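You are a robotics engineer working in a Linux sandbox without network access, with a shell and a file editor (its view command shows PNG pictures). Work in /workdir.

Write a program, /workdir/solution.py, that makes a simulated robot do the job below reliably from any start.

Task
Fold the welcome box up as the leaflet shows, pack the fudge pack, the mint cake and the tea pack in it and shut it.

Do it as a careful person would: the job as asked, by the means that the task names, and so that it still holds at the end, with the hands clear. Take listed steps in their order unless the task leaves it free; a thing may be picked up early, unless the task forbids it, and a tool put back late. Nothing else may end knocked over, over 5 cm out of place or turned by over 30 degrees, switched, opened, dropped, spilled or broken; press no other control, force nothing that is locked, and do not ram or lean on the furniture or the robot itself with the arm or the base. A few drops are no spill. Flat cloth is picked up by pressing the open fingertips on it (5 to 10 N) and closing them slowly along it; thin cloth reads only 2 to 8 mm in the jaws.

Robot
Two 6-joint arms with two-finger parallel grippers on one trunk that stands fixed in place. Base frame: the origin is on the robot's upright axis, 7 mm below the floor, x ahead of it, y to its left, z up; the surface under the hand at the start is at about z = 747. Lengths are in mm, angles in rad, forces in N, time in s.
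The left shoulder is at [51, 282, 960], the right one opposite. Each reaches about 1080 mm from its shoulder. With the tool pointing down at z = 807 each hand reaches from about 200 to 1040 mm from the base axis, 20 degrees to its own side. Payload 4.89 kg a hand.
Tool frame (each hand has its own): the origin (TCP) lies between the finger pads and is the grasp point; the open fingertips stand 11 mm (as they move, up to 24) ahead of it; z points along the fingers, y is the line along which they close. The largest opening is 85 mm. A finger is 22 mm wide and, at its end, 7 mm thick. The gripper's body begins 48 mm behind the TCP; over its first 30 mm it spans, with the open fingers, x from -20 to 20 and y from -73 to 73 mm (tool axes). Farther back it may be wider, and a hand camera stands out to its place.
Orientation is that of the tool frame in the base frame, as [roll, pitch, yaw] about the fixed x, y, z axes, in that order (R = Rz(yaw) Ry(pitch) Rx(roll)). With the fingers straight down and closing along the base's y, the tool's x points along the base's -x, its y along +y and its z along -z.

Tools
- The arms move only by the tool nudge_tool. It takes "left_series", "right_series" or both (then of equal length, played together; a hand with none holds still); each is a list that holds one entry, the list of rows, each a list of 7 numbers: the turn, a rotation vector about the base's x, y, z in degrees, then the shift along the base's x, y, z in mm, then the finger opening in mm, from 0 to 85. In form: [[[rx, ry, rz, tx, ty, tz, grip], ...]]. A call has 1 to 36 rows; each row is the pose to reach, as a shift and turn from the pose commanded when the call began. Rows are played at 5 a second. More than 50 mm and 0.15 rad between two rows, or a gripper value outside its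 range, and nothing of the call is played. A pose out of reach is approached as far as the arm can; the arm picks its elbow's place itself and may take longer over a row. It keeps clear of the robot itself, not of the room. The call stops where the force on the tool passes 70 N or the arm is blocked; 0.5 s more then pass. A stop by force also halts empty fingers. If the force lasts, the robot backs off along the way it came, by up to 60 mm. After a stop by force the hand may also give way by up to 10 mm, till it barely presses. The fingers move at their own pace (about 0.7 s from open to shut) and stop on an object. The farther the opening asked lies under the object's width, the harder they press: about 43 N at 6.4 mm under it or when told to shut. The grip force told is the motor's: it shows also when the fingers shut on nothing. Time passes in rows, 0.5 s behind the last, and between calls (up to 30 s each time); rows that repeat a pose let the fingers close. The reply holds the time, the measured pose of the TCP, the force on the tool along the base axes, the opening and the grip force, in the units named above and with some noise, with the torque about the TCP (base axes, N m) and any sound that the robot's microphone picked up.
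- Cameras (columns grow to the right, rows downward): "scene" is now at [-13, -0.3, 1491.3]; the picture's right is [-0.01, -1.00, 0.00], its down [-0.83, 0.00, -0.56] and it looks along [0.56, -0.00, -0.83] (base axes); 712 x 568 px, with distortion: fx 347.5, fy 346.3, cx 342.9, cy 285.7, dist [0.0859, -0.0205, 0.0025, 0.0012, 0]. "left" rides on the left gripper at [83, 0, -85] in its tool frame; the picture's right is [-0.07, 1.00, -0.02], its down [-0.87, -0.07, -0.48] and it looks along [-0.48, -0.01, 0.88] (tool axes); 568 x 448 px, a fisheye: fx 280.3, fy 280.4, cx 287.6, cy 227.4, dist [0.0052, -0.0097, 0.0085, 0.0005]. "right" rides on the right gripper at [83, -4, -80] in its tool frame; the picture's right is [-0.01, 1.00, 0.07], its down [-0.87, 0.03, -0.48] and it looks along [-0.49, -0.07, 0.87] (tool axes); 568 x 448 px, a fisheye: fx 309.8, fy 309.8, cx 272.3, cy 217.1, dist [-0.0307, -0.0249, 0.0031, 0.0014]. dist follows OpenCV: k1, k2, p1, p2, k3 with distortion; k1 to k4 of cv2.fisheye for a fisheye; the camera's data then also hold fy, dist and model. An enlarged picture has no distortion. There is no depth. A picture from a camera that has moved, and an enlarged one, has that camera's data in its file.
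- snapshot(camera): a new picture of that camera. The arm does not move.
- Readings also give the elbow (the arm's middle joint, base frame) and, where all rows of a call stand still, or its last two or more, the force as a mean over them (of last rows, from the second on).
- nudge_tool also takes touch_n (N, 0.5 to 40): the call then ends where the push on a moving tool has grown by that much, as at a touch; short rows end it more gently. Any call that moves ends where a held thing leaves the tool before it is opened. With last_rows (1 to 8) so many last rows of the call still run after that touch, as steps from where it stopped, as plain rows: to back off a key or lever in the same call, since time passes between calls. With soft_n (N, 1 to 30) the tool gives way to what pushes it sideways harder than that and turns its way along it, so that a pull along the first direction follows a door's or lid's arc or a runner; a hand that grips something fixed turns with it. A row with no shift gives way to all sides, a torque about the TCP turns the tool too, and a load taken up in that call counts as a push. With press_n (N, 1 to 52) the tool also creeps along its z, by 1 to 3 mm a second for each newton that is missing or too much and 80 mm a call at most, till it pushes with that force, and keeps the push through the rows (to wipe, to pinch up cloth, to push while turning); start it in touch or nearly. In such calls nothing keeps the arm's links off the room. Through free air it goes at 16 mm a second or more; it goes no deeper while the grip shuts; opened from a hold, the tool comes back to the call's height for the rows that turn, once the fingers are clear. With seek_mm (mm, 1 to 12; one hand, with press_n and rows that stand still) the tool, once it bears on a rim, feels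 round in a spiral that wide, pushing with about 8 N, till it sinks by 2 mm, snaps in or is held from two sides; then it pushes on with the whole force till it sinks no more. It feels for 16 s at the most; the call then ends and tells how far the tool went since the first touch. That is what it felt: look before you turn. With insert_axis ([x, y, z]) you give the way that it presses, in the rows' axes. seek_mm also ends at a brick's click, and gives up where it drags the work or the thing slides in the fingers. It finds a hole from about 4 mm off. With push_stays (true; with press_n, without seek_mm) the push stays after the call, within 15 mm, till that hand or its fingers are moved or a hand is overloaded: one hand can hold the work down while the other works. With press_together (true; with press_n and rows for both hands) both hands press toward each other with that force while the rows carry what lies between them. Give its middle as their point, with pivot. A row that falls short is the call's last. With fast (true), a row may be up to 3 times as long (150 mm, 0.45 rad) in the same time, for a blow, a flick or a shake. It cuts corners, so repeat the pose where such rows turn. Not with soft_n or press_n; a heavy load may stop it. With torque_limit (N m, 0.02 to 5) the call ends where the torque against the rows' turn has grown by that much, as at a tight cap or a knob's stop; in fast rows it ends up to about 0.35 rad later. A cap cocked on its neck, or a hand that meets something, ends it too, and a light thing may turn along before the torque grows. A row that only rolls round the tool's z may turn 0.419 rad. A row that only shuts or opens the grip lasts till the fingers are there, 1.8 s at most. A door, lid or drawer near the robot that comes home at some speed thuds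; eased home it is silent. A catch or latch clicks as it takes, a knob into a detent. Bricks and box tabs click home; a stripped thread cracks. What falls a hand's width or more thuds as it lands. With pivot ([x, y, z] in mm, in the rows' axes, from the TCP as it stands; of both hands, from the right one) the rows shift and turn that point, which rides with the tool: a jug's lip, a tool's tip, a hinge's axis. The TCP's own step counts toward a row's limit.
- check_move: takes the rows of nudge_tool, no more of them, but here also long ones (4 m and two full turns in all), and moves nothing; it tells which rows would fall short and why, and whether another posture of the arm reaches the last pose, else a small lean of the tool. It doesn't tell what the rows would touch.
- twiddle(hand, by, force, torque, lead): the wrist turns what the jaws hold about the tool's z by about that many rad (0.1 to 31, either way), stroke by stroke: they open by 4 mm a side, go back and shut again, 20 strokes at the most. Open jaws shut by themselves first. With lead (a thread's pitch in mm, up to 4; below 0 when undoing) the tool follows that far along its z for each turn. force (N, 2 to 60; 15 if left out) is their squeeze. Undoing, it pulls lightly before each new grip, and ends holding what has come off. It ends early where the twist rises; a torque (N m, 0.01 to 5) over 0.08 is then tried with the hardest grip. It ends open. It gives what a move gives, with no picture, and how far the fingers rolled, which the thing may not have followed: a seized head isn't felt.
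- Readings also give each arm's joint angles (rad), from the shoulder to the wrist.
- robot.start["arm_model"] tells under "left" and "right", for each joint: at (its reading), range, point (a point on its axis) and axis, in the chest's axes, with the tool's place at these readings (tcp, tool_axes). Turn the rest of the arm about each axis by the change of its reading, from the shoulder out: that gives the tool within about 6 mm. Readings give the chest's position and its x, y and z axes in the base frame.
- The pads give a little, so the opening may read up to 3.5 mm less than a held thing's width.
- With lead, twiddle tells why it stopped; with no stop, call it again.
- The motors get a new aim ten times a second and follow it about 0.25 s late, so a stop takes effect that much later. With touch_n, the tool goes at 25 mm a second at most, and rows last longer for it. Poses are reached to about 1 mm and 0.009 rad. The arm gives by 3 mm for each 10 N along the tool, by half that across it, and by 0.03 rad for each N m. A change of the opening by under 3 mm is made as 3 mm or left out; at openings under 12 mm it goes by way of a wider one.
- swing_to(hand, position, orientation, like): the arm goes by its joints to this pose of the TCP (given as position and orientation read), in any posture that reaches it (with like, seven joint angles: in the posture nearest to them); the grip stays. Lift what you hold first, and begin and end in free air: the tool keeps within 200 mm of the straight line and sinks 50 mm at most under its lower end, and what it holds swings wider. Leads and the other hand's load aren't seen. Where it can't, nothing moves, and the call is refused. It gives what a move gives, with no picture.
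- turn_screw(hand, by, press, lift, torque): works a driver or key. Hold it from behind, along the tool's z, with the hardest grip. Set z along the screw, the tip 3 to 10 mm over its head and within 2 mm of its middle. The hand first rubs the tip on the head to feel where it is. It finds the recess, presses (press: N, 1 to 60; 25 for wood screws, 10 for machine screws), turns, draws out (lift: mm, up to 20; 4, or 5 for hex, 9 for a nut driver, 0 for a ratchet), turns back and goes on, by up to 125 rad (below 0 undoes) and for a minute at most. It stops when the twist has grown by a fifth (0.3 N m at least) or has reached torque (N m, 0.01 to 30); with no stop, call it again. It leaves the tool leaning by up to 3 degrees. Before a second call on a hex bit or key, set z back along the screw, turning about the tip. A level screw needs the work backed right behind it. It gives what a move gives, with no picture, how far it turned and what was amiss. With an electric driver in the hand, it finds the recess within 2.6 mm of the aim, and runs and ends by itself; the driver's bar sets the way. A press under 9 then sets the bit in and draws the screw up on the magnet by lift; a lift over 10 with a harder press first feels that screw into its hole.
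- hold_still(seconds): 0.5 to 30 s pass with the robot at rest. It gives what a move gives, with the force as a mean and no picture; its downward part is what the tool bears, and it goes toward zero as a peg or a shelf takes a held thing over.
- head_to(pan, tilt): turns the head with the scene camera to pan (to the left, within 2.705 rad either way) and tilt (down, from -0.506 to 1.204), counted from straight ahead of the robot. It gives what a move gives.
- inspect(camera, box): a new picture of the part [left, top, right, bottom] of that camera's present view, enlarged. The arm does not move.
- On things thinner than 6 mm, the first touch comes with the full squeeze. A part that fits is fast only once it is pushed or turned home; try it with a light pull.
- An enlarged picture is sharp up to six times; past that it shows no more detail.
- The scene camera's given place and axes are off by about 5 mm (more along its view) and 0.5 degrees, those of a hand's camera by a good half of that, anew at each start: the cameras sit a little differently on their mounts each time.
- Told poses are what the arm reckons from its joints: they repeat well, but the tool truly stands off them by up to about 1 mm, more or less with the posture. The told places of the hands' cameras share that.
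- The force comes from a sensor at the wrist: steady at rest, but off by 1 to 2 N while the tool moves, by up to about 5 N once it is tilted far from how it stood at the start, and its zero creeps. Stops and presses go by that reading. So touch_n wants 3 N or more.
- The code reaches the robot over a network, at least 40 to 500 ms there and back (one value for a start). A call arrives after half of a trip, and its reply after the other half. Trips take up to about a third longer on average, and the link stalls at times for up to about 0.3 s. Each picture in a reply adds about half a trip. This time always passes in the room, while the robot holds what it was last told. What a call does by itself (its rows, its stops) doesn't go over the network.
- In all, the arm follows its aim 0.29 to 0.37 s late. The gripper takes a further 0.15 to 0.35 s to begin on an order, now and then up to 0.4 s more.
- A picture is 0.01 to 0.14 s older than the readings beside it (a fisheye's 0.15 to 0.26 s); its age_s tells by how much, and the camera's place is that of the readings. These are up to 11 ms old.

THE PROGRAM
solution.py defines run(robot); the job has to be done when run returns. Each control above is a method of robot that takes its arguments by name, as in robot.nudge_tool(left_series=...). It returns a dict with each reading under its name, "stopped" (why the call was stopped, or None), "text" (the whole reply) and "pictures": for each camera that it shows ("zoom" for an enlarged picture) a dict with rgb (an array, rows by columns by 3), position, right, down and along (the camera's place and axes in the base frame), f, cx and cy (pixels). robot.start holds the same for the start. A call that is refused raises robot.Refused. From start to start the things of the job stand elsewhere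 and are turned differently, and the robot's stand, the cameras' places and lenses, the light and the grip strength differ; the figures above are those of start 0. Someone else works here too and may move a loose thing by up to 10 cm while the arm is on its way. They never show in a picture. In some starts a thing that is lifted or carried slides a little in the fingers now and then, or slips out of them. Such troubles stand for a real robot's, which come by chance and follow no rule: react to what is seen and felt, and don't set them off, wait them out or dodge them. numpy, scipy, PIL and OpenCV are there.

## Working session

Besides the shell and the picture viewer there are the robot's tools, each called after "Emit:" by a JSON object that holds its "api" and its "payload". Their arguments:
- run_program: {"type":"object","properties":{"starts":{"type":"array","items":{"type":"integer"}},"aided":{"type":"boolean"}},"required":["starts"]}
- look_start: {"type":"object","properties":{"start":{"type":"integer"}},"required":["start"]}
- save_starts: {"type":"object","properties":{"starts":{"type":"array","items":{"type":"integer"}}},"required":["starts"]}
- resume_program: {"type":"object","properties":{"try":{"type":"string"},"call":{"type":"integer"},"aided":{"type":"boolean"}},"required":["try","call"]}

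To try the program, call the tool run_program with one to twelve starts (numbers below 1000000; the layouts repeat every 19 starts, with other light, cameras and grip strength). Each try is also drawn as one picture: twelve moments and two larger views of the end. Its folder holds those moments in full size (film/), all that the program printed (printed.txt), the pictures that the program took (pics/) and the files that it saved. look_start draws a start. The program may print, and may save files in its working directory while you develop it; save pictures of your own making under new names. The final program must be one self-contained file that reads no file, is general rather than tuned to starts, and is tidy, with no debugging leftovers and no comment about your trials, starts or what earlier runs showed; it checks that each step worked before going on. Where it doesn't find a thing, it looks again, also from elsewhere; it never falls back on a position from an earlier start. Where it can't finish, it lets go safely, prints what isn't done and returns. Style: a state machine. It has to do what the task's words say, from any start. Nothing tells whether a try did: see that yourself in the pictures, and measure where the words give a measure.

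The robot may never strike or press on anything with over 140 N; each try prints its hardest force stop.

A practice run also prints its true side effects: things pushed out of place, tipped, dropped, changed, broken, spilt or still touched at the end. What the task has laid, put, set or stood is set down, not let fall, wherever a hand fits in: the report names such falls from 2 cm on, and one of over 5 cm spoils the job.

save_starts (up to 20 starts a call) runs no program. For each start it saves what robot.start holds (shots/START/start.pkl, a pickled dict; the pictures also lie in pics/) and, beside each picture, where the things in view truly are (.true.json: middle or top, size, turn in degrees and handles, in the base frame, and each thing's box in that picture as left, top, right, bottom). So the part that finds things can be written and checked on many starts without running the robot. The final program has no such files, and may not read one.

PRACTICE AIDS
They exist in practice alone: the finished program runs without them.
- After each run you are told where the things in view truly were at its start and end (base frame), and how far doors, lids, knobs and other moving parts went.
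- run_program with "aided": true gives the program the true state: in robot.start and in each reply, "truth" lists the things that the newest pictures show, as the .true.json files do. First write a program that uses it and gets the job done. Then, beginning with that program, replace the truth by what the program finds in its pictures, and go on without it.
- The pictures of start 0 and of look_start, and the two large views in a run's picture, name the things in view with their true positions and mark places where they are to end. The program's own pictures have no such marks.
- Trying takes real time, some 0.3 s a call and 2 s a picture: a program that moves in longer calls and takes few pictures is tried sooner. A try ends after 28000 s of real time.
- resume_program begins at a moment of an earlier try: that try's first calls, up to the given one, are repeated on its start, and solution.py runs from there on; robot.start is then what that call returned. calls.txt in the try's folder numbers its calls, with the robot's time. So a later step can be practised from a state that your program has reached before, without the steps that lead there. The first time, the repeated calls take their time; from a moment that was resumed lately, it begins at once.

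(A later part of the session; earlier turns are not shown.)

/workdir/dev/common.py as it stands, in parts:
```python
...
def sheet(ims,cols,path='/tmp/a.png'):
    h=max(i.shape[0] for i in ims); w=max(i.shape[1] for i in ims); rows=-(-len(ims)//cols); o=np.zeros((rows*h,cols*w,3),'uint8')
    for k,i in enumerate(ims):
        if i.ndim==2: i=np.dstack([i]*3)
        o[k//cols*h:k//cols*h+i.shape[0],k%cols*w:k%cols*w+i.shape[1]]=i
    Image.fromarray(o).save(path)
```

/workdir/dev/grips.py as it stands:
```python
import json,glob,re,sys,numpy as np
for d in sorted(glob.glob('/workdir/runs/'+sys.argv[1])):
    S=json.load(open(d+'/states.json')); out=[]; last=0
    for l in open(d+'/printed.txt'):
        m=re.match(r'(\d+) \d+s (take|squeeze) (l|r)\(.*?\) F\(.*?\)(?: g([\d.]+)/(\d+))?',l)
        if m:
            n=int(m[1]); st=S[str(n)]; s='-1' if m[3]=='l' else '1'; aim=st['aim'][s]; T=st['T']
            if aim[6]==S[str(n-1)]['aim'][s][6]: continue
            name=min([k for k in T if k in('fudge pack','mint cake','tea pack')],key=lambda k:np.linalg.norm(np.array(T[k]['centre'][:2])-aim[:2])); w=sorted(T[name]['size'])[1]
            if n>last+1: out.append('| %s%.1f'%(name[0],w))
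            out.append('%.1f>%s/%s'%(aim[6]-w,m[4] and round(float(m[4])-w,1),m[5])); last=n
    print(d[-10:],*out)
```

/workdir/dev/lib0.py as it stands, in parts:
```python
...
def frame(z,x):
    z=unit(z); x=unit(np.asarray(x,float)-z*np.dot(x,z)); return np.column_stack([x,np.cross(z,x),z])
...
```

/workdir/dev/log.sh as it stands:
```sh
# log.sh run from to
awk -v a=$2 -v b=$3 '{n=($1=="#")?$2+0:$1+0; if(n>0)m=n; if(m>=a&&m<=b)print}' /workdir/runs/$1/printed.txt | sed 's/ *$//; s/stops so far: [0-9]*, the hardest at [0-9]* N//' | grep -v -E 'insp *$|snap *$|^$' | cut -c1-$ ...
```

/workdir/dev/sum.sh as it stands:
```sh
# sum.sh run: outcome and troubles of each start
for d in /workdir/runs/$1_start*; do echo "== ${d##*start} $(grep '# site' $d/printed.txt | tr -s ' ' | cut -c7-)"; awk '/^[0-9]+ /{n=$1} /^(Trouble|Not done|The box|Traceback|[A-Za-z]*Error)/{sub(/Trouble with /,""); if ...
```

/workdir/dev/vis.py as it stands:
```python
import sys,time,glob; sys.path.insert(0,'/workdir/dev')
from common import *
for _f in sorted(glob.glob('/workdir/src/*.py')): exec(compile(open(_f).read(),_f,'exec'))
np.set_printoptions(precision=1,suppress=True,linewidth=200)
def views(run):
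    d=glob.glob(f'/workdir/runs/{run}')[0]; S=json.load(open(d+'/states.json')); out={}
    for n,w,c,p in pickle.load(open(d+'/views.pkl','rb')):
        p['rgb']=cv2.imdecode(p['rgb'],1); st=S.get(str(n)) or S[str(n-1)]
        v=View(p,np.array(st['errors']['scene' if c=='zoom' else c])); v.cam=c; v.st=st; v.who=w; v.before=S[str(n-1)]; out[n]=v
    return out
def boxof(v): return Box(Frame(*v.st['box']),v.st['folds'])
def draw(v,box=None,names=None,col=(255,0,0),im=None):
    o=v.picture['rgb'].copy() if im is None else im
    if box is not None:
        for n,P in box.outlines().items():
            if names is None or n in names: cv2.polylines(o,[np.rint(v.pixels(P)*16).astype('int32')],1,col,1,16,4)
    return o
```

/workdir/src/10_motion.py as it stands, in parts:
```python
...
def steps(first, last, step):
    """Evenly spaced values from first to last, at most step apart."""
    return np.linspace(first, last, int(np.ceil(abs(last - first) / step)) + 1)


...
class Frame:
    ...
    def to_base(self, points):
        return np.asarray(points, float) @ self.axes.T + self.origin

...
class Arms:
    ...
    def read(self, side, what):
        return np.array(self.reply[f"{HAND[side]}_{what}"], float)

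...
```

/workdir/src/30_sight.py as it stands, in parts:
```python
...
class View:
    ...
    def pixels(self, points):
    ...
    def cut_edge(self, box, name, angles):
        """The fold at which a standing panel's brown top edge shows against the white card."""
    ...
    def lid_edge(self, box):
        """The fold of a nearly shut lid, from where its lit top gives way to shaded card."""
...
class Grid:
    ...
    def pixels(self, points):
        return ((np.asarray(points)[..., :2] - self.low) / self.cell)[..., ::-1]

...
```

Emit:
{"api": "run_program", "payload": {"starts": [1,3,6,10,12,14,17,8], "aided": true}}

```text
start 1: the program ran to its end; ended at 900 s after 354 calls; force stops 0; side effects: none; picture: runs/063_start1/film.png
truly, at the start (base frame, mm): welcome box middle [415.0, 42.0, 741.0], turned -80.0 degrees; fudge pack middle [425.0, 425.0, 750.0], turned -46.0 degrees; welcome box inside top [419.0, 43.0, 743.0], turned -80.0 degrees; mint cake middle [370.0, -320.0, 749.0], turned 92.0 degrees; tea pack middle [563.0, -183.0, 752.0], turned -88.0 degrees; welcome box left lid wing middle [583.0, 189.0, 741.0], turned to 0.0 degrees (shut 90.0, open 0.0); welcome box right back ear middle [530.0, -68.0, 741.0], turned to 0.0 degrees (shut 90.0, open 0.0); welcome box right inner wall middle [450.0, -159.0, 741.0], turned to 0.0 degrees (shut 90.0, open 0.0); welcome box right lid wing middle [623.0, -39.0, 741.0], turned to 0.0 degrees (shut 90.0, open 0.0); welcome box right wall top middle [444.0, -125.0, 741.0], turned to 0.0 degrees (shut 90.0, open 0.0); welcome box left back ear middle [485.0, 185.0, 741.0], turned to 0.0 degrees (shut 90.0, open 0.0); welcome box right outer wall middle [438.0, -91.0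, 741.0], turned to 0.0 degrees (shut 90.0, open 0.0); welcome box lid middle [601.0, 75.0, 741.0], turned to -0.0 degrees (shut 90.0, open 0.0); welcome box tuck flap middle [690.0, 90.0, 741.0], turned to -0.0 degrees (shut 90.0, open 0.0); box leaflet middle [837.0, 58.0, 873.0], turned -88.0 degrees; welcome box back wall middle [509.0, 59.0, 741.0], turned to -0.0 degrees (shut 90.0, open 0.0)
truly, at the end (base frame, mm): welcome box middle [551.0, 7.0, 741.0], turned -90.0 degrees; fudge pack middle [550.0, 74.0, 753.0], turned 0.0 degrees; tea pack middle [551.0, 9.0, 755.0], turned 0.0 degrees; welcome box left wall top middle [551.0, 107.0, 805.0], turned to 85.5 degrees (shut 90.0, open 0.0); welcome box right wall top middle [551.0, -93.0, 805.0], turned to 87.5 degrees (shut 90.0, open 0.0); welcome box left front ear middle [516.0, 107.0, 772.0], turned to 89.6 degrees (shut 90.0, open 0.0); welcome box left outer wall middle [551.0, 110.0, 773.0], turned to 89.6 degrees (shut 90.0, open 0.0); welcome box left lid wing middle [551.0, 99.0, 780.0], turned to 89.0 degrees (shut 90.0, open 0.0); welcome box right front ear middle [516.0, -93.0, 772.0], turned to 89.6 degrees (shut 90.0, open 0.0); welcome box left inner wall middle [551.0, 103.0, 774.0], turned to 93.8 degrees (shut 90.0, open 0.0); welcome box right outer wall middle [551.0, -97.0, 773.0], turned to 89.6 degrees (shut 90.0, open 0.0); welcome box right lid wing middle [551.0, -86.0, 780.0], turned to 89.0 degrees (shut 90.0, open 0.0); welcome box right inner wall middle [551.0, -89.0, 774.0], turned to 91.9 degrees (shut 90.0, open 0.0)
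truly, parts that move: welcome box left lid wing turns from 90 (shut) to 0 (open) degrees: 0 at the start, 0 to 97 on the way, 89 at the end; welcome box right back ear turns from 90 (shut) to 0 (open) degrees: 0 at the start, -27.8 to 160.5 on the way, 89.6 at the end; welcome box right inner wall turns from 90 (shut) to 0 (open) degrees: 0 at the start, 0 to 101 on the way, 91.9 at the end; welcome box right lid wing turns from 90 (shut) to 0 (open) degrees: 0 at the start, 0 to 94.9 on the way, 89 at the end; welcome box right wall top turns from 90 (shut) to 0 (open) degrees: 0 at the start, -0.1 to 99.1 on the way, 87.5 at the end; welcome box left back ear turns from 90 (shut) to 0 (open) degrees: 0 at the start, -27.8 to 157.5 on the way, 89.6 at the end; welcome box right outer wall turns from 90 (shut) to 0 (open) degrees: 0 at the start, 0 to 90.4 on the way, 89.6 at the end; welcome box lid turns from 90 (shut) to 0 (open) degrees: -0 at the start, -23.7 to 89.8 on the way, 89.8 at the end

start 3: the program ran to its end; ended at 887 s after 381 calls; force stops 0; side effects: none; picture: runs/063_start3/film.png
truly, at the start (base frame, mm): welcome box middle [462.0, 45.0, 739.0], turned -87.0 degrees; fudge pack middle [561.0, -283.0, 749.0], turned -162.0 degrees; welcome box inside top [466.0, 45.0, 741.0], turned -87.0 degrees; mint cake middle [542.0, 441.0, 745.0], turned 154.0 degrees; tea pack middle [738.0, -156.0, 750.0], turned 84.0 degrees; welcome box left back ear middle [548.0, 179.0, 739.0], turned to 0.0 degrees (shut 90.0, open 0.0); welcome box left outer wall middle [454.0, 180.0, 739.0], turned to 0.0 degrees (shut 90.0, open 0.0); welcome box left wall top middle [452.0, 214.0, 739.0], turned to 0.0 degrees (shut 90.0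, open 0.0); welcome box left inner wall middle [450.0, 249.0, 739.0], turned to 0.0 degrees (shut 90.0, open 0.0); welcome box left lid wing middle [646.0, 171.0, 739.0], turned to 0.0 degrees (shut 90.0, open 0.0); welcome box right lid wing middle [659.0, -59.0, 739.0], turned to 0.0 degrees (shut 90.0, open 0.0); welcome box back wall middle [557.0, 50.0, 739.0], turned to -0.0 degrees (shut 90.0, open 0.0); welcome box left front ear middle [360.0, 168.0, 739.0], turned to -0.0 degrees (shut 90.0, open 0.0); welcome box right back ear middle [564.0, -78.0, 739.0], turned to 0.0 degrees (shut 90.0, open 0.0); welcome box lid middle [651.0, 56.0, 739.0], turned to -0.0 degrees (shut 90.0, open 0.0); welcome box right inner wall middle [474.0, -159.0, 739.0], turned to 0.0 degrees (shut 90.0, open 0.0)
truly, at the end (base frame, mm): welcome box middle [554.0, 40.0, 739.0], turned -90.0 degrees; fudge pack middle [554.0, -24.0, 752.0], turned -180.0 degrees; mint cake middle [555.0, 104.0, 748.0], turned 176.0 degrees; tea pack middle [552.0, 41.0, 753.0], turned 1.0 degrees; welcome box left wall top middle [554.0, 140.0, 803.0], turned to 85.9 degrees (shut 90.0, open 0.0); welcome box left front ear middle [519.0, 140.0, 770.0], turned to 89.6 degrees (shut 90.0, open 0.0); welcome box left outer wall middle [554.0, 143.0, 771.0], turned to 89.6 degrees (shut 90.0, open 0.0); welcome box left lid wing middle [554.0, 132.0, 777.0], turned to 89.0 degrees (shut 90.0, open 0.0); welcome box left inner wall middle [554.0, 136.0, 772.0], turned to 93.4 degrees (shut 90.0, open 0.0); welcome box right wall top middle [554.0, -61.0, 803.0], turned to 84.8 degrees (shut 90.0, open 0.0)
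truly, parts that move: welcome box left back ear turns from 90 (shut) to 0 (open) degrees: 0 at the start, -27.8 to 157.7 on the way, 89.6 at the end; welcome box left outer wall turns from 90 (shut) to 0 (open) degrees: 0 at the start, 0 to 90.4 on the way, 89.6 at the end; welcome box left wall top turns from 90 (shut) to 0 (open) degrees: 0 at the start, -0.1 to 99.3 on the way, 85.9 at the end; welcome box left inner wall turns from 90 (shut) to 0 (open) degrees: 0 at the start, 0 to 109.1 on the way, 93.4 at the end; welcome box left lid wing turns from 90 (shut) to 0 (open) degrees: 0 at the start, 0 to 96.4 on the way, 89 at the end; welcome box right lid wing turns from 90 (shut) to 0 (open) degrees: 0 at the start, 0 to 95.6 on the way, 89 at the end; welcome box back wall turns from 90 (shut) to 0 (open) degrees: -0 at the start, -0 to 148 on the way, 91.1 at the end; welcome box left front ear turns from 90 (shut) to 0 (open) degrees: -0 at the start, -32.4 to 164 on the way, 89.6 at the end

start 6: the program ran to its end; ended at 812 s after 351 calls; force stops 0; side effects: none; picture: runs/063_start6/film.png
truly, at the start (base frame, mm): welcome box middle [674.0, -28.0, 735.0], turned -80.0 degrees; fudge pack middle [649.0, 383.0, 745.0], turned 165.0 degrees; welcome box inside top [678.0, -27.0, 736.0], turned -80.0 degrees; mint cake middle [577.0, -336.0, 742.0], turned 143.0 degrees; tea pack middle [883.0, -224.0, 746.0], turned -167.0 degrees; welcome box left inner wall middle [638.0, 173.0, 735.0], turned to 0.0 degrees (shut 90.0, open 0.0); welcome box left wall top middle [644.0, 139.0, 735.0], turned to 0.0 degrees (shut 90.0, open 0.0); welcome box right front ear middle [604.0, -171.0, 735.0], turned to -0.0 degrees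 (shut 90.0, open 0.0); welcome box left outer wall middle [650.0, 105.0, 735.0], turned to 0.0 degrees (shut 90.0, open 0.0); welcome box left front ear middle [559.0, 82.0, 735.0], turned to -0.0 degrees (shut 90.0, open 0.0); welcome box right inner wall middle [710.0, -229.0, 735.0], turned to 0.0 degrees (shut 90.0, open 0.0); welcome box right wall top middle [704.0, -195.0, 735.0], turned to 0.0 degrees (shut 90.0, open 0.0); welcome box right outer wall middle [698.0, -161.0, 735.0], turned to 0.0 degrees (shut 90.0, open 0.0); welcome box left back ear middle [744.0, 115.0, 735.0], turned to 0.0 degrees (shut 90.0, open 0.0); welcome box front wall middle [580.0, -45.0, 735.0], turned to 0.0 degrees (shut 90.0, open 0.0); welcome box right back ear middle [789.0, -138.0, 735.0], turned to 0.0 degrees (shut 90.0, open 0.0)
truly, at the end (base frame, mm): welcome box middle [652.0, -22.0, 735.0], turned -106.0 degrees; fudge pack middle [673.0, 40.0, 748.0], turned 165.0 degrees; mint cake middle [636.0, -83.0, 745.0], turned 168.0 degrees; welcome box right wall top middle [624.0, -119.0, 798.0], turned to 82.3 degrees (shut 90.0, open 0.0); welcome box right front ear middle [590.0, -109.0, 765.0], turned to 89.6 degrees (shut 90.0, open 0.0)
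truly, parts that move: welcome box left inner wall turns from 90 (shut) to 0 (open) degrees: 0 at the start, 0 to 107.6 on the way, 94.3 at the end; welcome box left wall top turns from 90 (shut) to 0 (open) degrees: 0 at the start, -0.1 to 99.2 on the way, 85.1 at the end; welcome box right front ear turns from 90 (shut) to 0 (open) degrees: -0 at the start, -39.7 to 161.8 on the way, 89.6 at the end; welcome box left outer wall turns from 90 (shut) to 0 (open) degrees: 0 at the start, 0 to 90.4 on the way, 89.6 at the end; welcome box left front ear turns from 90 (shut) to 0 (open) degrees: -0 at the start, -39.7 to 163.2 on the way, 89.6 at the end; welcome box right inner wall turns from 90 (shut) to 0 (open) degrees: 0 at the start, 0 to 108.3 on the way, 97 at the end; welcome box right wall top turns from 90 (shut) to 0 (open) degrees: 0 at the start, -0.1 to 98.3 on the way, 82.3 at the end; welcome box right outer wall turns from 90 (shut) to 0 (open) degrees: 0 at the start, 0 to 90.4 on the way, 89.6 at the end

start 10: the program ran to its end; ended at 861 s after 396 calls; force stops 0; side effects: none; picture: runs/063_start10/film.png
truly, at the start (base frame, mm): welcome box middle [482.0, 160.0, 738.0], turned -15.0 degrees; fudge pack middle [434.0, -350.0, 747.0], turned 134.0 degrees; welcome box inside top [483.0, 164.0, 739.0], turned -15.0 degrees; mint cake middle [298.0, 336.0, 744.0], turned 85.0 degrees; tea pack middle [584.0, -104.0, 747.0], turned 150.0 degrees; welcome box tuck flap middle [553.0, 430.0, 738.0], turned to -0.0 degrees (shut 90.0, open 0.0); welcome box lid middle [530.0, 343.0, 738.0], turned to -0.0 degrees (shut 90.0, open 0.0); welcome box right lid wing middle [642.0, 315.0, 738.0], turned to 0.0 degrees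 (shut 90.0, open 0.0); welcome box back wall middle [506.0, 252.0, 738.0], turned to -0.0 degrees (shut 90.0, open 0.0); welcome box right back ear middle [630.0, 218.0, 738.0], turned to 0.0 degrees (shut 90.0, open 0.0); welcome box left lid wing middle [419.0, 374.0, 738.0], turned to 0.0 degrees (shut 90.0, open 0.0); welcome box left back ear middle [382.0, 284.0, 738.0], turned to 0.0 degrees (shut 90.0, open 0.0); welcome box right front ear middle [583.0, 36.0, 738.0], turned to -0.0 degrees (shut 90.0, open 0.0); welcome box right outer wall middle [613.0, 126.0, 738.0], turned to 0.0 degrees (shut 90.0, open 0.0); welcome box right wall top middle [646.0, 117.0, 738.0], turned to 0.0 degrees (shut 90.0, open 0.0); welcome box front wall middle [458.0, 68.0, 738.0], turned to 0.0 degrees (shut 90.0, open 0.0)
truly, at the end (base frame, mm): welcome box middle [569.0, 45.0, 738.0], turned -87.0 degrees; fudge pack middle [574.0, -23.0, 750.0], turned -176.0 degrees; mint cake middle [570.0, 107.0, 747.0], turned -1.0 degrees; tea pack middle [569.0, 43.0, 750.0], turned -176.0 degrees; welcome box left wall top middle [563.0, 145.0, 801.0], turned to 85.9 degrees (shut 90.0, open 0.0); welcome box left front ear middle [528.0, 143.0, 768.0], turned to 89.6 degrees (shut 90.0, open 0.0); welcome box left outer wall middle [563.0, 148.0, 770.0], turned to 89.6 degrees (shut 90.0, open 0.0); welcome box left lid wing middle [563.0, 137.0, 776.0], turned to 89.0 degrees (shut 90.0, open 0.0); welcome box left inner wall middle [564.0, 141.0, 770.0], turned to 93.4 degrees (shut 90.0, open 0.0)
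truly, parts that move: welcome box tuck flap turns from 90 (shut) to 0 (open) degrees: -0 at the start, -4.3 to 106.4 on the way, 89.9 at the end; welcome box lid turns from 90 (shut) to 0 (open) degrees: -0 at the start, -23.7 to 89.8 on the way, 89.8 at the end; welcome box right lid wing turns from 90 (shut) to 0 (open) degrees: 0 at the start, 0 to 95.6 on the way, 89 at the end; welcome box back wall turns from 90 (shut) to 0 (open) degrees: -0 at the start, -0 to 148 on the way, 91.2 at the end; welcome box right back ear turns from 90 (shut) to 0 (open) degrees: 0 at the start, -27.8 to 159.5 on the way, 89.6 at the end; welcome box left lid wing turns from 90 (shut) to 0 (open) degrees: 0 at the start, -0.8 to 97.2 on the way, 89 at the end; welcome box left back ear turns from 90 (shut) to 0 (open) degrees: 0 at the start, -27.8 to 159.1 on the way, 89.6 at the end; welcome box right front ear turns from 90 (shut) to 0 (open) degrees: -0 at the start, -36.2 to 163.9 on the way, 89.6 at the end

start 12: the program ran to its end; ended at 1082 s after 439 calls; force stops 0; side effects: none; picture: runs/063_start12/film.png
truly, at the start (base frame, mm): welcome box middle [384.0, 83.0, 742.0], turned -96.0 degrees; fudge pack middle [351.0, 397.0, 752.0], turned 70.0 degrees; welcome box inside top [388.0, 83.0, 744.0], turned -96.0 degrees; mint cake middle [558.0, -150.0, 749.0], turned -59.0 degrees; tea pack middle [307.0, -226.0, 752.0], turned -140.0 degrees; welcome box left back ear middle [491.0, 201.0, 742.0], turned to 0.0 degrees (shut 90.0, open 0.0); welcome box left inner wall middle [405.0, 286.0, 742.0], turned to 0.0 degrees (shut 90.0, open 0.0); welcome box left wall top middle [401.0, 252.0, 742.0], turned to 0.0 degrees (shut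 90.0, open 0.0); welcome box left lid wing middle [585.0, 179.0, 742.0], turned to 0.0 degrees (shut 90.0, open 0.0); welcome box left outer wall middle [398.0, 217.0, 742.0], turned to 0.0 degrees (shut 90.0, open 0.0); welcome box right lid wing middle [562.0, -51.0, 742.0], turned to 0.0 degrees (shut 90.0, open 0.0); welcome box left front ear middle [303.0, 220.0, 742.0], turned to -0.0 degrees (shut 90.0, open 0.0); welcome box back wall middle [479.0, 73.0, 742.0], turned to -0.0 degrees (shut 90.0, open 0.0); welcome box lid middle [572.0, 64.0, 742.0], turned to -0.0 degrees (shut 90.0, open 0.0); welcome box right back ear middle [465.0, -54.0, 742.0], turned to 0.0 degrees (shut 90.0, open 0.0); welcome box tuck flap middle [662.0, 55.0, 742.0], turned to -0.0 degrees (shut 90.0, open 0.0)
truly, at the end (base frame, mm): welcome box middle [540.0, 45.0, 742.0], turned -90.0 degrees; fudge pack middle [537.0, 112.0, 755.0], turned 2.0 degrees; mint cake middle [543.0, -17.0, 752.0], turned 5.0 degrees; welcome box left wall top middle [540.0, 145.0, 805.0], turned to 86.8 degrees (shut 90.0, open 0.0); welcome box left front ear middle [504.0, 145.0, 773.0], turned to 89.6 degrees (shut 90.0, open 0.0); welcome box left outer wall middle [540.0, 148.0, 774.0], turned to 89.6 degrees (shut 90.0, open 0.0); welcome box left lid wing middle [539.0, 137.0, 780.0], turned to 89.0 degrees (shut 90.0, open 0.0); welcome box left inner wall middle [540.0, 141.0, 774.0], turned to 92.5 degrees (shut 90.0, open 0.0); welcome box right wall top middle [539.0, -56.0, 805.0], turned to 84.8 degrees (shut 90.0, open 0.0)
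truly, parts that move: welcome box left back ear turns from 90 (shut) to 0 (open) degrees: 0 at the start, -27.8 to 157.4 on the way, 89.6 at the end; welcome box left inner wall turns from 90 (shut) to 0 (open) degrees: 0 at the start, 0 to 103.9 on the way, 92.5 at the end; welcome box left wall top turns from 90 (shut) to 0 (open) degrees: 0 at the start, -0.1 to 99.1 on the way, 86.8 at the end; welcome box left lid wing turns from 90 (shut) to 0 (open) degrees: 0 at the start, -1.4 to 97.3 on the way, 89 at the end; welcome box left outer wall turns from 90 (shut) to 0 (open) degrees: 0 at the start, 0 to 90.4 on the way, 89.6 at the end; welcome box right lid wing turns from 90 (shut) to 0 (open) degrees: 0 at the start, 0 to 95.4 on the way, 89 at the end; welcome box left front ear turns from 90 (shut) to 0 (open) degrees: -0 at the start, -41.5 to 163.8 on the way, 89.6 at the end; welcome box back wall turns from 90 (shut) to 0 (open) degrees: -0 at the start, -0 to 147.9 on the way, 91.2 at the end

start 14: the program ran to its end; ended at 334 s after 129 calls; force stops 0; side effects: none; picture: runs/063_start14/film.png
truly, at the start (base frame, mm): welcome box middle [685.0, 77.0, 734.0], turned -97.0 degrees; fudge pack middle [737.0, -354.0, 743.0], turned -48.0 degrees; welcome box inside top [689.0, 76.0, 735.0], turned -97.0 degrees; mint cake middle [757.0, 368.0, 740.0], turned -46.0 degrees; tea pack middle [835.0, -207.0, 744.0], turned -119.0 degrees; welcome box left inner wall middle [711.0, 279.0, 734.0], turned to 0.0 degrees (shut 90.0, open 0.0); welcome box left wall top middle [707.0, 245.0, 734.0], turned to 0.0 degrees (shut 90.0, open 0.0); welcome box left outer wall middle [703.0, 211.0, 734.0], turned to 0.0 degrees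 (shut 90.0, open 0.0); welcome box left front ear middle [608.0, 216.0, 734.0], turned to -0.0 degrees (shut 90.0, open 0.0); welcome box left back ear middle [795.0, 192.0, 734.0], turned to 0.0 degrees (shut 90.0, open 0.0); welcome box left lid wing middle [889.0, 167.0, 734.0], turned to 0.0 degrees (shut 90.0, open 0.0); welcome box front wall middle [591.0, 89.0, 734.0], turned to 0.0 degrees (shut 90.0, open 0.0); welcome box back wall middle [780.0, 65.0, 734.0], turned to -0.0 degrees (shut 90.0, open 0.0); welcome box right inner wall middle [660.0, -126.0, 734.0], turned to 0.0 degrees (shut 90.0, open 0.0); welcome box right wall top middle [664.0, -92.0, 734.0], turned to 0.0 degrees (shut 90.0, open 0.0); welcome box lid middle [873.0, 53.0, 734.0], turned to -0.0 degrees (shut 90.0, open 0.0)
truly, at the end (base frame, mm): welcome box middle [698.0, -160.0, 734.0], turned -108.0 degrees; fudge pack middle [814.0, -467.0, 743.0], turned -48.0 degrees; welcome box inside top [701.0, -162.0, 735.0], turned -108.0 degrees; mint cake middle [757.0, 368.0, 740.0], turned -46.0 degrees; tea pack middle [826.0, -469.0, 766.0], turned -116.0 degrees; welcome box right front ear middle [589.0, -259.0, 764.0], turned to -18.1 degrees (shut 90.0, open 0.0); welcome box right inner wall middle [635.0, -355.0, 734.0], turned to 0.0 degrees (shut 90.0, open 0.0); welcome box right wall top middle [646.0, -322.0, 734.0], turned to 0.1 degrees (shut 90.0, open 0.0); welcome box right outer wall middle [656.0, -289.0, 734.0], turned to 0.1 degrees (shut 90.0, open 0.0); welcome box front wall middle [636.0, -141.0, 765.0], turned to 88.8 degrees (shut 90.0, open 0.0)
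truly, parts that move: welcome box left inner wall turns from 90 (shut) to 0 (open) degrees: 0 at the start, 0 to 0 on the way, 0 at the end; welcome box left wall top turns from 90 (shut) to 0 (open) degrees: 0 at the start, 0 to 0 on the way, 0 at the end; welcome box left outer wall turns from 90 (shut) to 0 (open) degrees: 0 at the start, 0 to 0.1 on the way, 0 at the end; welcome box left front ear turns from 90 (shut) to 0 (open) degrees: -0 at the start, -36 to -0 on the way, -18.1 at the end; welcome box left back ear turns from 90 (shut) to 0 (open) degrees: 0 at the start, 0 to 0.1 on the way, 0.1 at the end; welcome box left lid wing turns from 90 (shut) to 0 (open) degrees: 0 at the start, 0 to 0 on the way, 0 at the end; welcome box front wall turns from 90 (shut) to 0 (open) degrees: 0 at the start, 0 to 148.7 on the way, 88.8 at the end; welcome box back wall turns from 90 (shut) to 0 (open) degrees: -0 at the start, -0 to -0 on the way, 0 at the end

start 17: the program ran to its end; ended at 1047 s after 428 calls; force stops 0; side effects: none; picture: runs/063_start17/film.png
truly, at the start (base frame, mm): welcome box middle [421.0, 81.0, 739.0], turned -127.0 degrees; fudge pack middle [397.0, 490.0, 748.0], turned 121.0 degrees; welcome box inside top [425.0, 78.0, 741.0], turned -127.0 degrees; mint cake middle [489.0, -343.0, 746.0], turned -2.0 degrees; tea pack middle [435.0, -147.0, 750.0], turned 43.0 degrees; welcome box left inner wall middle [543.0, 244.0, 739.0], turned to 0.0 degrees (shut 90.0, open 0.0); masking tape middle [826.0, 560.0, 750.0], turned -28.0 degrees; welcome box left wall top middle [523.0, 217.0, 739.0], turned to 0.0 degrees (shut 90.0, open 0.0); welcome box tuck flap middle [646.0, -86.0, 739.0], turned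 to -0.0 degrees (shut 90.0, open 0.0); welcome box left outer wall middle [502.0, 189.0, 739.0], turned to 0.0 degrees (shut 90.0, open 0.0); welcome box right lid wing middle [506.0, -126.0, 739.0], turned to 0.0 degrees (shut 90.0, open 0.0); welcome box left back ear middle [574.0, 128.0, 739.0], turned to 0.0 degrees (shut 90.0, open 0.0); welcome box left front ear middle [422.0, 240.0, 739.0], turned to -0.0 degrees (shut 90.0, open 0.0); welcome box lid middle [573.0, -32.0, 739.0], turned to -0.0 degrees (shut 90.0, open 0.0); box leaflet middle [827.0, 41.0, 870.0], turned -89.0 degrees; welcome box left lid wing middle [643.0, 60.0, 739.0], turned to 0.0 degrees (shut 90.0, open 0.0)
truly, at the end (base frame, mm): welcome box middle [544.0, 46.0, 739.0], turned -89.0 degrees; fudge pack middle [543.0, 112.0, 751.0], turned -179.0 degrees; mint cake middle [549.0, -16.0, 749.0], turned 6.0 degrees; tea pack middle [542.0, 46.0, 753.0], turned 2.0 degrees; welcome box left wall top middle [543.0, 146.0, 803.0], turned to 86.2 degrees (shut 90.0, open 0.0); welcome box left front ear middle [507.0, 145.0, 770.0], turned to 89.6 degrees (shut 90.0, open 0.0); welcome box left outer wall middle [543.0, 149.0, 771.0], turned to 89.6 degrees (shut 90.0, open 0.0); welcome box left lid wing middle [542.0, 138.0, 777.0], turned to 89.0 degrees (shut 90.0, open 0.0); welcome box left inner wall middle [543.0, 142.0, 772.0], turned to 93.1 degrees (shut 90.0, open 0.0); welcome box right wall top middle [546.0, -54.0, 803.0], turned to 86.1 degrees (shut 90.0, open 0.0)
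truly, parts that move: welcome box left inner wall turns from 90 (shut) to 0 (open) degrees: 0 at the start, 0 to 105.2 on the way, 93.1 at the end; welcome box left wall top turns from 90 (shut) to 0 (open) degrees: 0 at the start, -0.1 to 98.7 on the way, 86.2 at the end; welcome box tuck flap turns from 90 (shut) to 0 (open) degrees: -0 at the start, -3.8 to 109.7 on the way, 89.5 at the end; welcome box left outer wall turns from 90 (shut) to 0 (open) degrees: 0 at the start, 0 to 90.4 on the way, 89.6 at the end; welcome box right lid wing turns from 90 (shut) to 0 (open) degrees: 0 at the start, 0 to 95.4 on the way, 89 at the end; welcome box left back ear turns from 90 (shut) to 0 (open) degrees: 0 at the start, -28.3 to 156.8 on the way, 89.6 at the end; welcome box left front ear turns from 90 (shut) to 0 (open) degrees: -0 at the start, -31.5 to 164.4 on the way, 89.6 at the end; welcome box lid turns from 90 (shut) to 0 (open) degrees: -0 at the start, -24.3 to 90.2 on the way, 90.2 at the end

start 8: the program ran to its end; ended at 828 s after 377 calls; force stops 0; side effects: none; picture: runs/063_start8/film.png
truly, at the start (base frame, mm): welcome box middle [564.0, -35.0, 747.0], turned -58.0 degrees; fudge pack middle [603.0, -300.0, 756.0], turned -82.0 degrees; welcome box inside top [568.0, -33.0, 748.0], turned -58.0 degrees; mint cake middle [853.0, -109.0, 753.0], turned -80.0 degrees; tea pack middle [516.0, 328.0, 757.0], turned 30.0 degrees; welcome box right front ear middle [553.0, -194.0, 747.0], turned to -0.0 degrees (shut 90.0, open 0.0); welcome box left lid wing middle [664.0, 165.0, 747.0], turned to 0.0 degrees (shut 90.0, open 0.0); welcome box right inner wall middle [673.0, -207.0, 747.0], turned to 0.0 degrees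 (shut 90.0, open 0.0); welcome box left back ear middle [575.0, 124.0, 747.0], turned to 0.0 degrees (shut 90.0, open 0.0); welcome box right wall top middle [655.0, -178.0, 747.0], turned to 0.0 degrees (shut 90.0, open 0.0); welcome box right outer wall middle [636.0, -149.0, 747.0], turned to 0.0 degrees (shut 90.0, open 0.0); welcome box lid middle [724.0, 66.0, 747.0], turned to -0.0 degrees (shut 90.0, open 0.0); welcome box back wall middle [645.0, 16.0, 747.0], turned to -0.0 degrees (shut 90.0, open 0.0); welcome box left wall top middle [473.0, 109.0, 747.0], turned to 0.0 degrees (shut 90.0, open 0.0); welcome box tuck flap middle [801.0, 115.0, 747.0], turned to -0.0 degrees (shut 90.0, open 0.0); welcome box left outer wall middle [492.0, 79.0, 747.0], turned to 0.0 degrees (shut 90.0, open 0.0)
truly, at the end (base frame, mm): welcome box middle [574.0, 0.0, 747.0], turned -91.0 degrees; fudge pack middle [575.0, -68.0, 759.0], turned -1.0 degrees; welcome box inside top [578.0, -1.0, 748.0], turned -91.0 degrees; mint cake middle [581.0, 62.0, 756.0], turned -5.0 degrees; tea pack middle [575.0, -1.0, 760.0], turned 0.0 degrees; welcome box right wall top middle [573.0, -101.0, 810.0], turned to 85.4 degrees (shut 90.0, open 0.0); welcome box left wall top middle [575.0, 100.0, 810.0], turned to 85.5 degrees (shut 90.0, open 0.0); welcome box right front ear middle [537.0, -100.0, 778.0], turned to 89.6 degrees (shut 90.0, open 0.0); welcome box left front ear middle [539.0, 100.0, 778.0], turned to 89.6 degrees (shut 90.0, open 0.0); welcome box right outer wall middle [573.0, -104.0, 779.0], turned to 89.6 degrees (shut 90.0, open 0.0); welcome box left outer wall middle [575.0, 103.0, 779.0], turned to 89.6 degrees (shut 90.0, open 0.0); welcome box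 right lid wing middle [572.0, -93.0, 785.0], turned to 89.0 degrees (shut 90.0, open 0.0); welcome box left lid wing middle [574.0, 92.0, 785.0], turned to 89.0 degrees (shut 90.0, open 0.0); welcome box right inner wall middle [573.0, -97.0, 779.0], turned to 93.9 degrees (shut 90.0, open 0.0); welcome box left inner wall middle [575.0, 96.0, 779.0], turned to 93.8 degrees (shut 90.0, open 0.0)
truly, parts that move: welcome box right front ear turns from 90 (shut) to 0 (open) degrees: -0 at the start, -30.7 to 162.5 on the way, 89.6 at the end; welcome box left lid wing turns from 90 (shut) to 0 (open) degrees: 0 at the start, -1.5 to 96.6 on the way, 89 at the end; welcome box right inner wall turns from 90 (shut) to 0 (open) degrees: 0 at the start, 0 to 108.5 on the way, 93.9 at the end; welcome box left back ear turns from 90 (shut) to 0 (open) degrees: 0 at the start, -27.4 to 158.7 on the way, 89.6 at the end; welcome box right wall top turns from 90 (shut) to 0 (open) degrees: 0 at the start, -0.1 to 98.9 on the way, 85.4 at the end; welcome box right outer wall turns from 90 (shut) to 0 (open) degrees: 0 at the start, 0 to 90.4 on the way, 89.6 at the end; welcome box lid turns from 90 (shut) to 0 (open) degrees: -0 at the start, -22.4 to 89.9 on the way, 89.9 at the end; welcome box back wall turns from 90 (shut) to 0 (open) degrees: -0 at the start, -0 to 147.4 on the way, 91.2 at the end
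```

```bash
cd /workdir; cp -r src bak/src_063; sh dev/sum.sh 063; python3 dev/grips.py '063*' | sed -E 's/ -?[0-9.]+>None\/None//g'; sh dev/log.sh 063_start14 20 130 200 | grep -E "^#|@|Trouble|reach" | grep -v -E "print|seen" | cut -c1-210 | head -40
```

```text
== 1  -1 [390. 80. 739.3] 0.0 [550. 0. 739.3] 0.0
  354 The box is folded, packed and shut.
== 10  -1 [425. 160. 736.1] 0.0 [565. 40. 736.1] 3.0
  49 moving the packs out of the way: the tea pack is not where it should be
  396 The box is folded, packed and shut.
== 12  -1 [385. 80. 739.9] -3.0 [540. 40. 739.9] 0.0
  438 shutting the lid: it still is not right
  439 Not done: shutting the lid
== 14  1 [ 690. -160. 731.5] -18.0 [ 690. -160. 731.5] -18.0
  128 folding the front wall up: it still is not right
  129 Not done: folding the front wall up; folding the back wall up; bringing the box within reach; folding the ears in; setting the walls upright; rolling 
== 17  -1 [395. 160. 737.4] 0.0 [545. 40. 737.4] 0.0
  427 shutting the lid: it still is not right
  428 Not done: shutting the lid
== 3  1 [500. 40. 737.8] 3.0 [560. 40. 737.8] 0.0
  380 shutting the lid: it still is not right
  381 Not done: shutting the lid
== 6  1 [645. -40. 732.7] -12.0 [645. -20. 732.7] -15.0
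  351 The box is folded, packed and shut.
== 8  1 [570. 0. 744.9] 3.0 [570. 0. 744.9] 0.0
  377 The box is folded, packed and shut.
063_start1 | t56.0 -2.4>-0.4/5 -3.2>-0.4/5 -4.1>-0.4/6 -4.9>-0.4/8 | f47.0 -2.6>-0.7/4 -3.5>-0.7/5 -4.3>-1.0/8 | m49.0 -3.6>-0.9/4 -4.5>-1.4/6 -5.3>-1.4/8 | t56.0 -1.6>-0.1/3 -2.8>-0.1/4 -3.8>-0.4/5 -4.6>-0.4/8
63_start10 | m47.0 -2.3>-1.1/6 | t53.0 -2.9>-0.5/5 -3.7>-1.1/9 | f46.0 | f46.0 -4.9>-3.1/7 | m47.0 -1.6>-0.5/4 | m47.0 -2.5>-0.5/5 -3.3>-1.1/8 | t53.0 -2.8>-1.1/7
63_start12 | m44.0 -1.0>-0.4/6 -1.8>-0.4/5 -2.6>-0.8/8 | f46.0 0.1>0.1/3 -1.1>0.1/4 -2.1>-0.5/7 | f46.0 | f46.0 -3.0>-1.5/6 -3.8>-1.5/6 -4.6>-2.1/10 | m44.0 -2.3>-0.8/8 | t49.0 -1.2>-0.6/2 -2.5>-0.6/6 | t49.0 -4.1>-0.9/11
63_start14 | f49.0 -0.5>-0.2/4 -1.6>-0.2/4 -2.6>-1.0/10 | t53.0 -1.8>1.5/2 | t53.0 -3.4>-3.4/2 -4.7>-3.4/4 -5.8>-3.8/10
63_start17 | t48.0 | t48.0 | t48.0 -4.1>-2.4/4 -5.2>-2.8/6 -6.0>-2.8/9 | f50.0 -0.8>-0.4/4 -1.8>-0.4/4 -2.9>-0.9/8 | m44.0 -0.5>-0.5/2 -1.8>-0.5/3 -3.1>-1.2/7 | t48.0 -4.8>-2.8/7
063_start3 | f48.0 -1.5>-0.5/3 -2.7>-0.7/6 | m43.0 -2.5>-1.4/2 -3.8>-1.9/5 -4.6>-2.3/8 | t55.0 -3.0>-0.7/5 -3.8>-1.1/8
063_start6 | t51.0 -1.7>0.1/9 | f47.0 | f47.0 -3.1>5.8/2 | f47.0 -4.6>-3.1/8 | m46.0 -1.0>-0.4/5 | m46.0 -5.1>-3.5/6 | t51.0 -0.8>0.1/6 | t51.0 | t51.0 -4.2>-2.5/10
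063_start8 | m46.0 -2.8>-1.1/7 | f45.0 -1.6>-1.1/3 | f45.0 -2.9>-1.3/5 -3.8>-1.8/10 | f45.0 -4.1>-1.8/11 | m46.0 -2.6>-1.1/7 | t55.0 | t55.0 -3.0>-0.9/9
# site 1 [ 690.  -160.   731.5] -18.0 [ 690.  -160.   731.5] -18.0
33 74s carry r(523,198,28.7) F(0,1,-1) g48.0/10 f@813,-467,766,-48,t0
34 76s set_down r(523,199,5.6) F(-0,0,1) g48.0/9 f@813,-467,743,-48,t0
52 114s carry r(522,210,33.9) F(0,1,0) g49.2/9 t@826,-469,766,-116,t0
# 66 place_blank 0.2s err(-0.7,-0.4,1.0) 0.4 a1.00
72 148s slide l(134,36,6.1) F(-1,-4,11) r(335,38,5.8) F(-5,5,12) w@694,-137,734,-17,t0
# 75 place_blank 0.2s err(0.4,0.3,1.0) -0.2 a0.99
81 168s slide l(-73,-22,6.1) F(-2,-5,12) r(120,31,5.7) F(-4,3,11) w@692,-158,734,-18,t0
# 84 place_blank 0.2s err(0.4,0.9,1.0) -0.3 a1.00
# 84 raise_front 0.2s err(0.4,0.8,1.0) -0.3 a1.00
94 203s stand_front_wall r(23,-33,29.5) F(1,-6,14) F=143 LFe=-15 RFe=-15 w@696,-160,734,-18,t0
# 98 raise_front 0.2s err(-0.1,1.1,1.0) -0.1 a0.98
# 108 raise_front 0.3s err(-0.2,0.6,1.0) -0.2 a0.96
# 118 raise_front 0.2s err(-0.4,0.8,1.0) -0.2 a0.97
# 128 raise_front 0.2s err(-0.5,1.1,1.0) -0.1 a0.96
Trouble with folding the front wall up: it still is not right
Not done: folding the front wall up; folding the back wall up; bringing the box within reach; folding the ears in; setting the walls upright; rolling the side walls over; packing the fudge pack, the m
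```

```bash
cd /workdir; sh dev/log.sh 063_start14 35 56 150;  sh dev/log.sh 063_start14 94 128 150 | grep -E "F[ =]"; for s in 3 12 17 1 6 8 10; do echo == $s; grep -E "shut_lid|press_lid" runs/063_start$s/printed.txt | tail -4 | cut -c1-130 | sed 's/ *$//'; done
cat > /tmp/t7.py <<'P'
import sys; sys.argv=['',"none"]
exec(open('/workdir/dev/replay.py').read())
ims=[]
for r in ['063_start%d'%s for s in (3,12,17,1,6,8,10,14)]:
    V=views(r); v=V[max(V)]; b=boxof(v); A=v.st['A']
    print(r,v.cut_edge(b,'front',steps(55,125,1)),v.lid_edge(b),{k:A.get(k) for k in('F','B','lid','flap')},{k:round(b.folds[k]) for k in('front','back','lid')})
    c=v.pixels(b.frame.to_base([0,-20,40])).astype(int); ims.append(cv2.resize(v.picture['rgb'][max(c[1]-170,0):,max(c[0]-240,0):][:340,:480],(480,340)))
sheet(ims,4)
P
python3 /tmp/t7.py
```

```text
35 78s set_down r(523,198,5.4) F(-0,1,1)
36 80s set_down r(523,198,44.2) F(0,0,-0)
37 84s withdraw l(-287,-305,300.3) F(-0,0,-0) r(507,-202,299.8) F(-0,0,0)
41 89s line_up r(209,202,95.8) F(0,0,-0)
#    seen t 68x50 off 2.1 [ 1.5 -1.4 12.5]
43 93s line_up r(260,184,38.0) F(-0,0,-0)
#    print 0.0 [ 1.5 -1.4  1. ] 0
45 95s take r(259,185,12.5) F(-0,0,0)
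46 98s squeeze r(260,184,12.2) F(0,0,-1)
47 101s squeeze r(260,184,12.6) F(1,0,-0) g54.5/2  stopped in row 8 (right hand): the held thing left the tool; the commanded pose is now the measured
48 102s squeeze r(260,184,10.9) F(-0,1,-0)
49 105s squeeze r(260,184,10.6) F(-0,0,-0) g49.6/2
50 108s squeeze r(260,184,11.7) F(-0,-0,0) g49.6/4
51 110s squeeze r(260,184,11.8) F(0,1,0) g49.2/10
52 114s carry r(522,210,33.9) F(0,1,0) g49.2/9 t@826,-469,766,-116,t0
53 115s set_down r(521,210,32.3) F(0,0,-0) g49.2/10
54 117s set_down r(522,210,32.4) F(0,0,0)
55 118s set_down r(521,209,50.0) F(1,0,0)
56 122s withdraw l(-286,-305,300.5) F(1,1,0) r(507,-202,299.3) F(-0,1,0)
94 203s stand_front_wall r(23,-33,29.5) F(1,-6,14) F=143 LFe=-15 RFe=-15 w@696,-160,734,-18,t0
95 213s stand_front_wall hold F=146 LFe=-26 RFe=-26
96 215s stand_front_wall r(24,-124,49.7) F(0,1,0) F=86 LFe=-11 RFe=-11
104 239s stand_front_wall r(24,-34,28.5) F(2,-7,13) F=147 LFe=-26 RFe=-26
105 249s stand_front_wall hold F=149 LFe=-36 RFe=-36
106 252s stand_front_wall r(24,-125,49.6) F(0,1,0) F=89 LFe=-17 RFe=-17
114 276s stand_front_wall r(24,-34,27.9) F(-0,-6,10) F=147 LFe=-29 RFe=-29
116 289s stand_front_wall r(24,-125,49.8) F(-0,1,0) F=89 LFe=-18 RFe=-18
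124 312s stand_front_wall r(24,-34,27.8) F(1,-6,12) F=148 LFe=-30 RFe=-30
126 325s stand_front_wall r(24,-125,49.6) F(0,1,0) F=89 LFe=-18 RFe=-18
== 3
376 873s press_lid r(-0,-48,63.8) F(1,-1,1)
377 880s press_lid hold
378 881s press_lid r(0,-48,94.8) F(-0,-1,-1)
# 380 shut_lid 0.3s err(-0.1,0.0,-0.3) -1.0 a0.98 lid54/90 flap60/90 Rinner92/94
== 12
434 1068s press_lid r(-1,-49,63.6) F(-2,0,2)
435 1074s press_lid hold
436 1076s press_lid r(-1,-49,94.2) F(0,-0,-0)
# 438 shut_lid 0.3s err(0.7,0.9,0.6) -0.8 a0.98 lid55/90 flap60/89 Rinner92/94
== 17
423 1032s press_lid r(-0,-49,63.4) F(0,-0,1)
424 1039s press_lid hold
425 1040s press_lid r(-0,-49,94.4) F(-0,0,-0)
# 427 shut_lid 0.4s err(1.0,1.2,0.1) -0.8 a0.98 lid53/90 flap60/90
== 1
350 887s press_lid r(-1,-49,64.7) F(-0,-1,3) flap=90 lid=90
351 894s press_lid hold
352 896s press_lid r(-0,-48,95.0) F(-1,-0,0)
# 354 shut_lid 0.3s err(1.3,0.1,0.2) -0.8 a0.97 flap98/90 Linner92/94
== 6
347 800s press_lid r(1,-49,64.0) F(0,0,2) flap=90 lid=90
348 807s press_lid hold
349 808s press_lid r(1,-48,95.0) F(-0,0,-1)
# 351 shut_lid 0.4s err(1.2,-1.0,0.8) -0.3 a0.98 lid73/90 flap98/90 Linner92/94 Rinner92/97
== 8
373 816s press_lid r(0,-48,64.2) F(1,-1,3) flap=90 lid=90
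374 823s press_lid hold
375 824s press_lid r(0,-48,95.1) F(1,-1,0)
# 377 shut_lid 0.2s err(0.6,-0.1,0.6) -0.9 a0.99 flap98/90 Linner92/94 Rinner92/94
== 10
392 849s press_lid r(-1,-48,64.3) F(1,0,3) flap=90 lid=90
393 856s press_lid hold
394 857s press_lid r(-0,-48,94.3) F(0,1,-0)
# 396 shut_lid 0.4s err(0.4,0.0,0.4) -0.8 a0.99 flap98/90 Rinner92/94
063_start3 88.5 93.0 {'F': 89.2, 'B': 91.1, 'lid': 90.1, 'flap': 89.5} {'front': 90, 'back': 90, 'lid': 54}
063_start12 88.5 92.0 {'F': 89.2, 'B': 91.2, 'lid': 90.4, 'flap': 89.2} {'front': 90, 'back': 90, 'lid': 55}
063_start17 89.0 91.0 {'F': 89.2, 'B': 91.2, 'lid': 90.2, 'flap': 89.5} {'front': 90, 'back': 90, 'lid': 53}
063_start1 88.5 91.0 {'F': 89.1, 'B': 91.2, 'lid': 89.8, 'flap': 89.8} {'front': 90, 'back': 90, 'lid': 90}
063_start6 88.0 93.0 {'F': 89.1, 'B': 91.2, 'lid': 89.9, 'flap': 89.8} {'front': 90, 'back': 90, 'lid': 73}
063_start8 88.5 91.0 {'F': 89.1, 'B': 91.2, 'lid': 89.9, 'flap': 89.7} {'front': 90, 'back': 90, 'lid': 90}
063_start10 88.5 91.0 {'F': 89.1, 'B': 91.2, 'lid': 89.8, 'flap': 89.9} {'front': 90, 'back': 90, 'lid': 89}
063_start14 88.0 83.0 {'F': 88.8, 'B': 0.0, 'lid': -0.0, 'flap': 0.0} {'front': 47, 'back': 0, 'lid': 0}
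```

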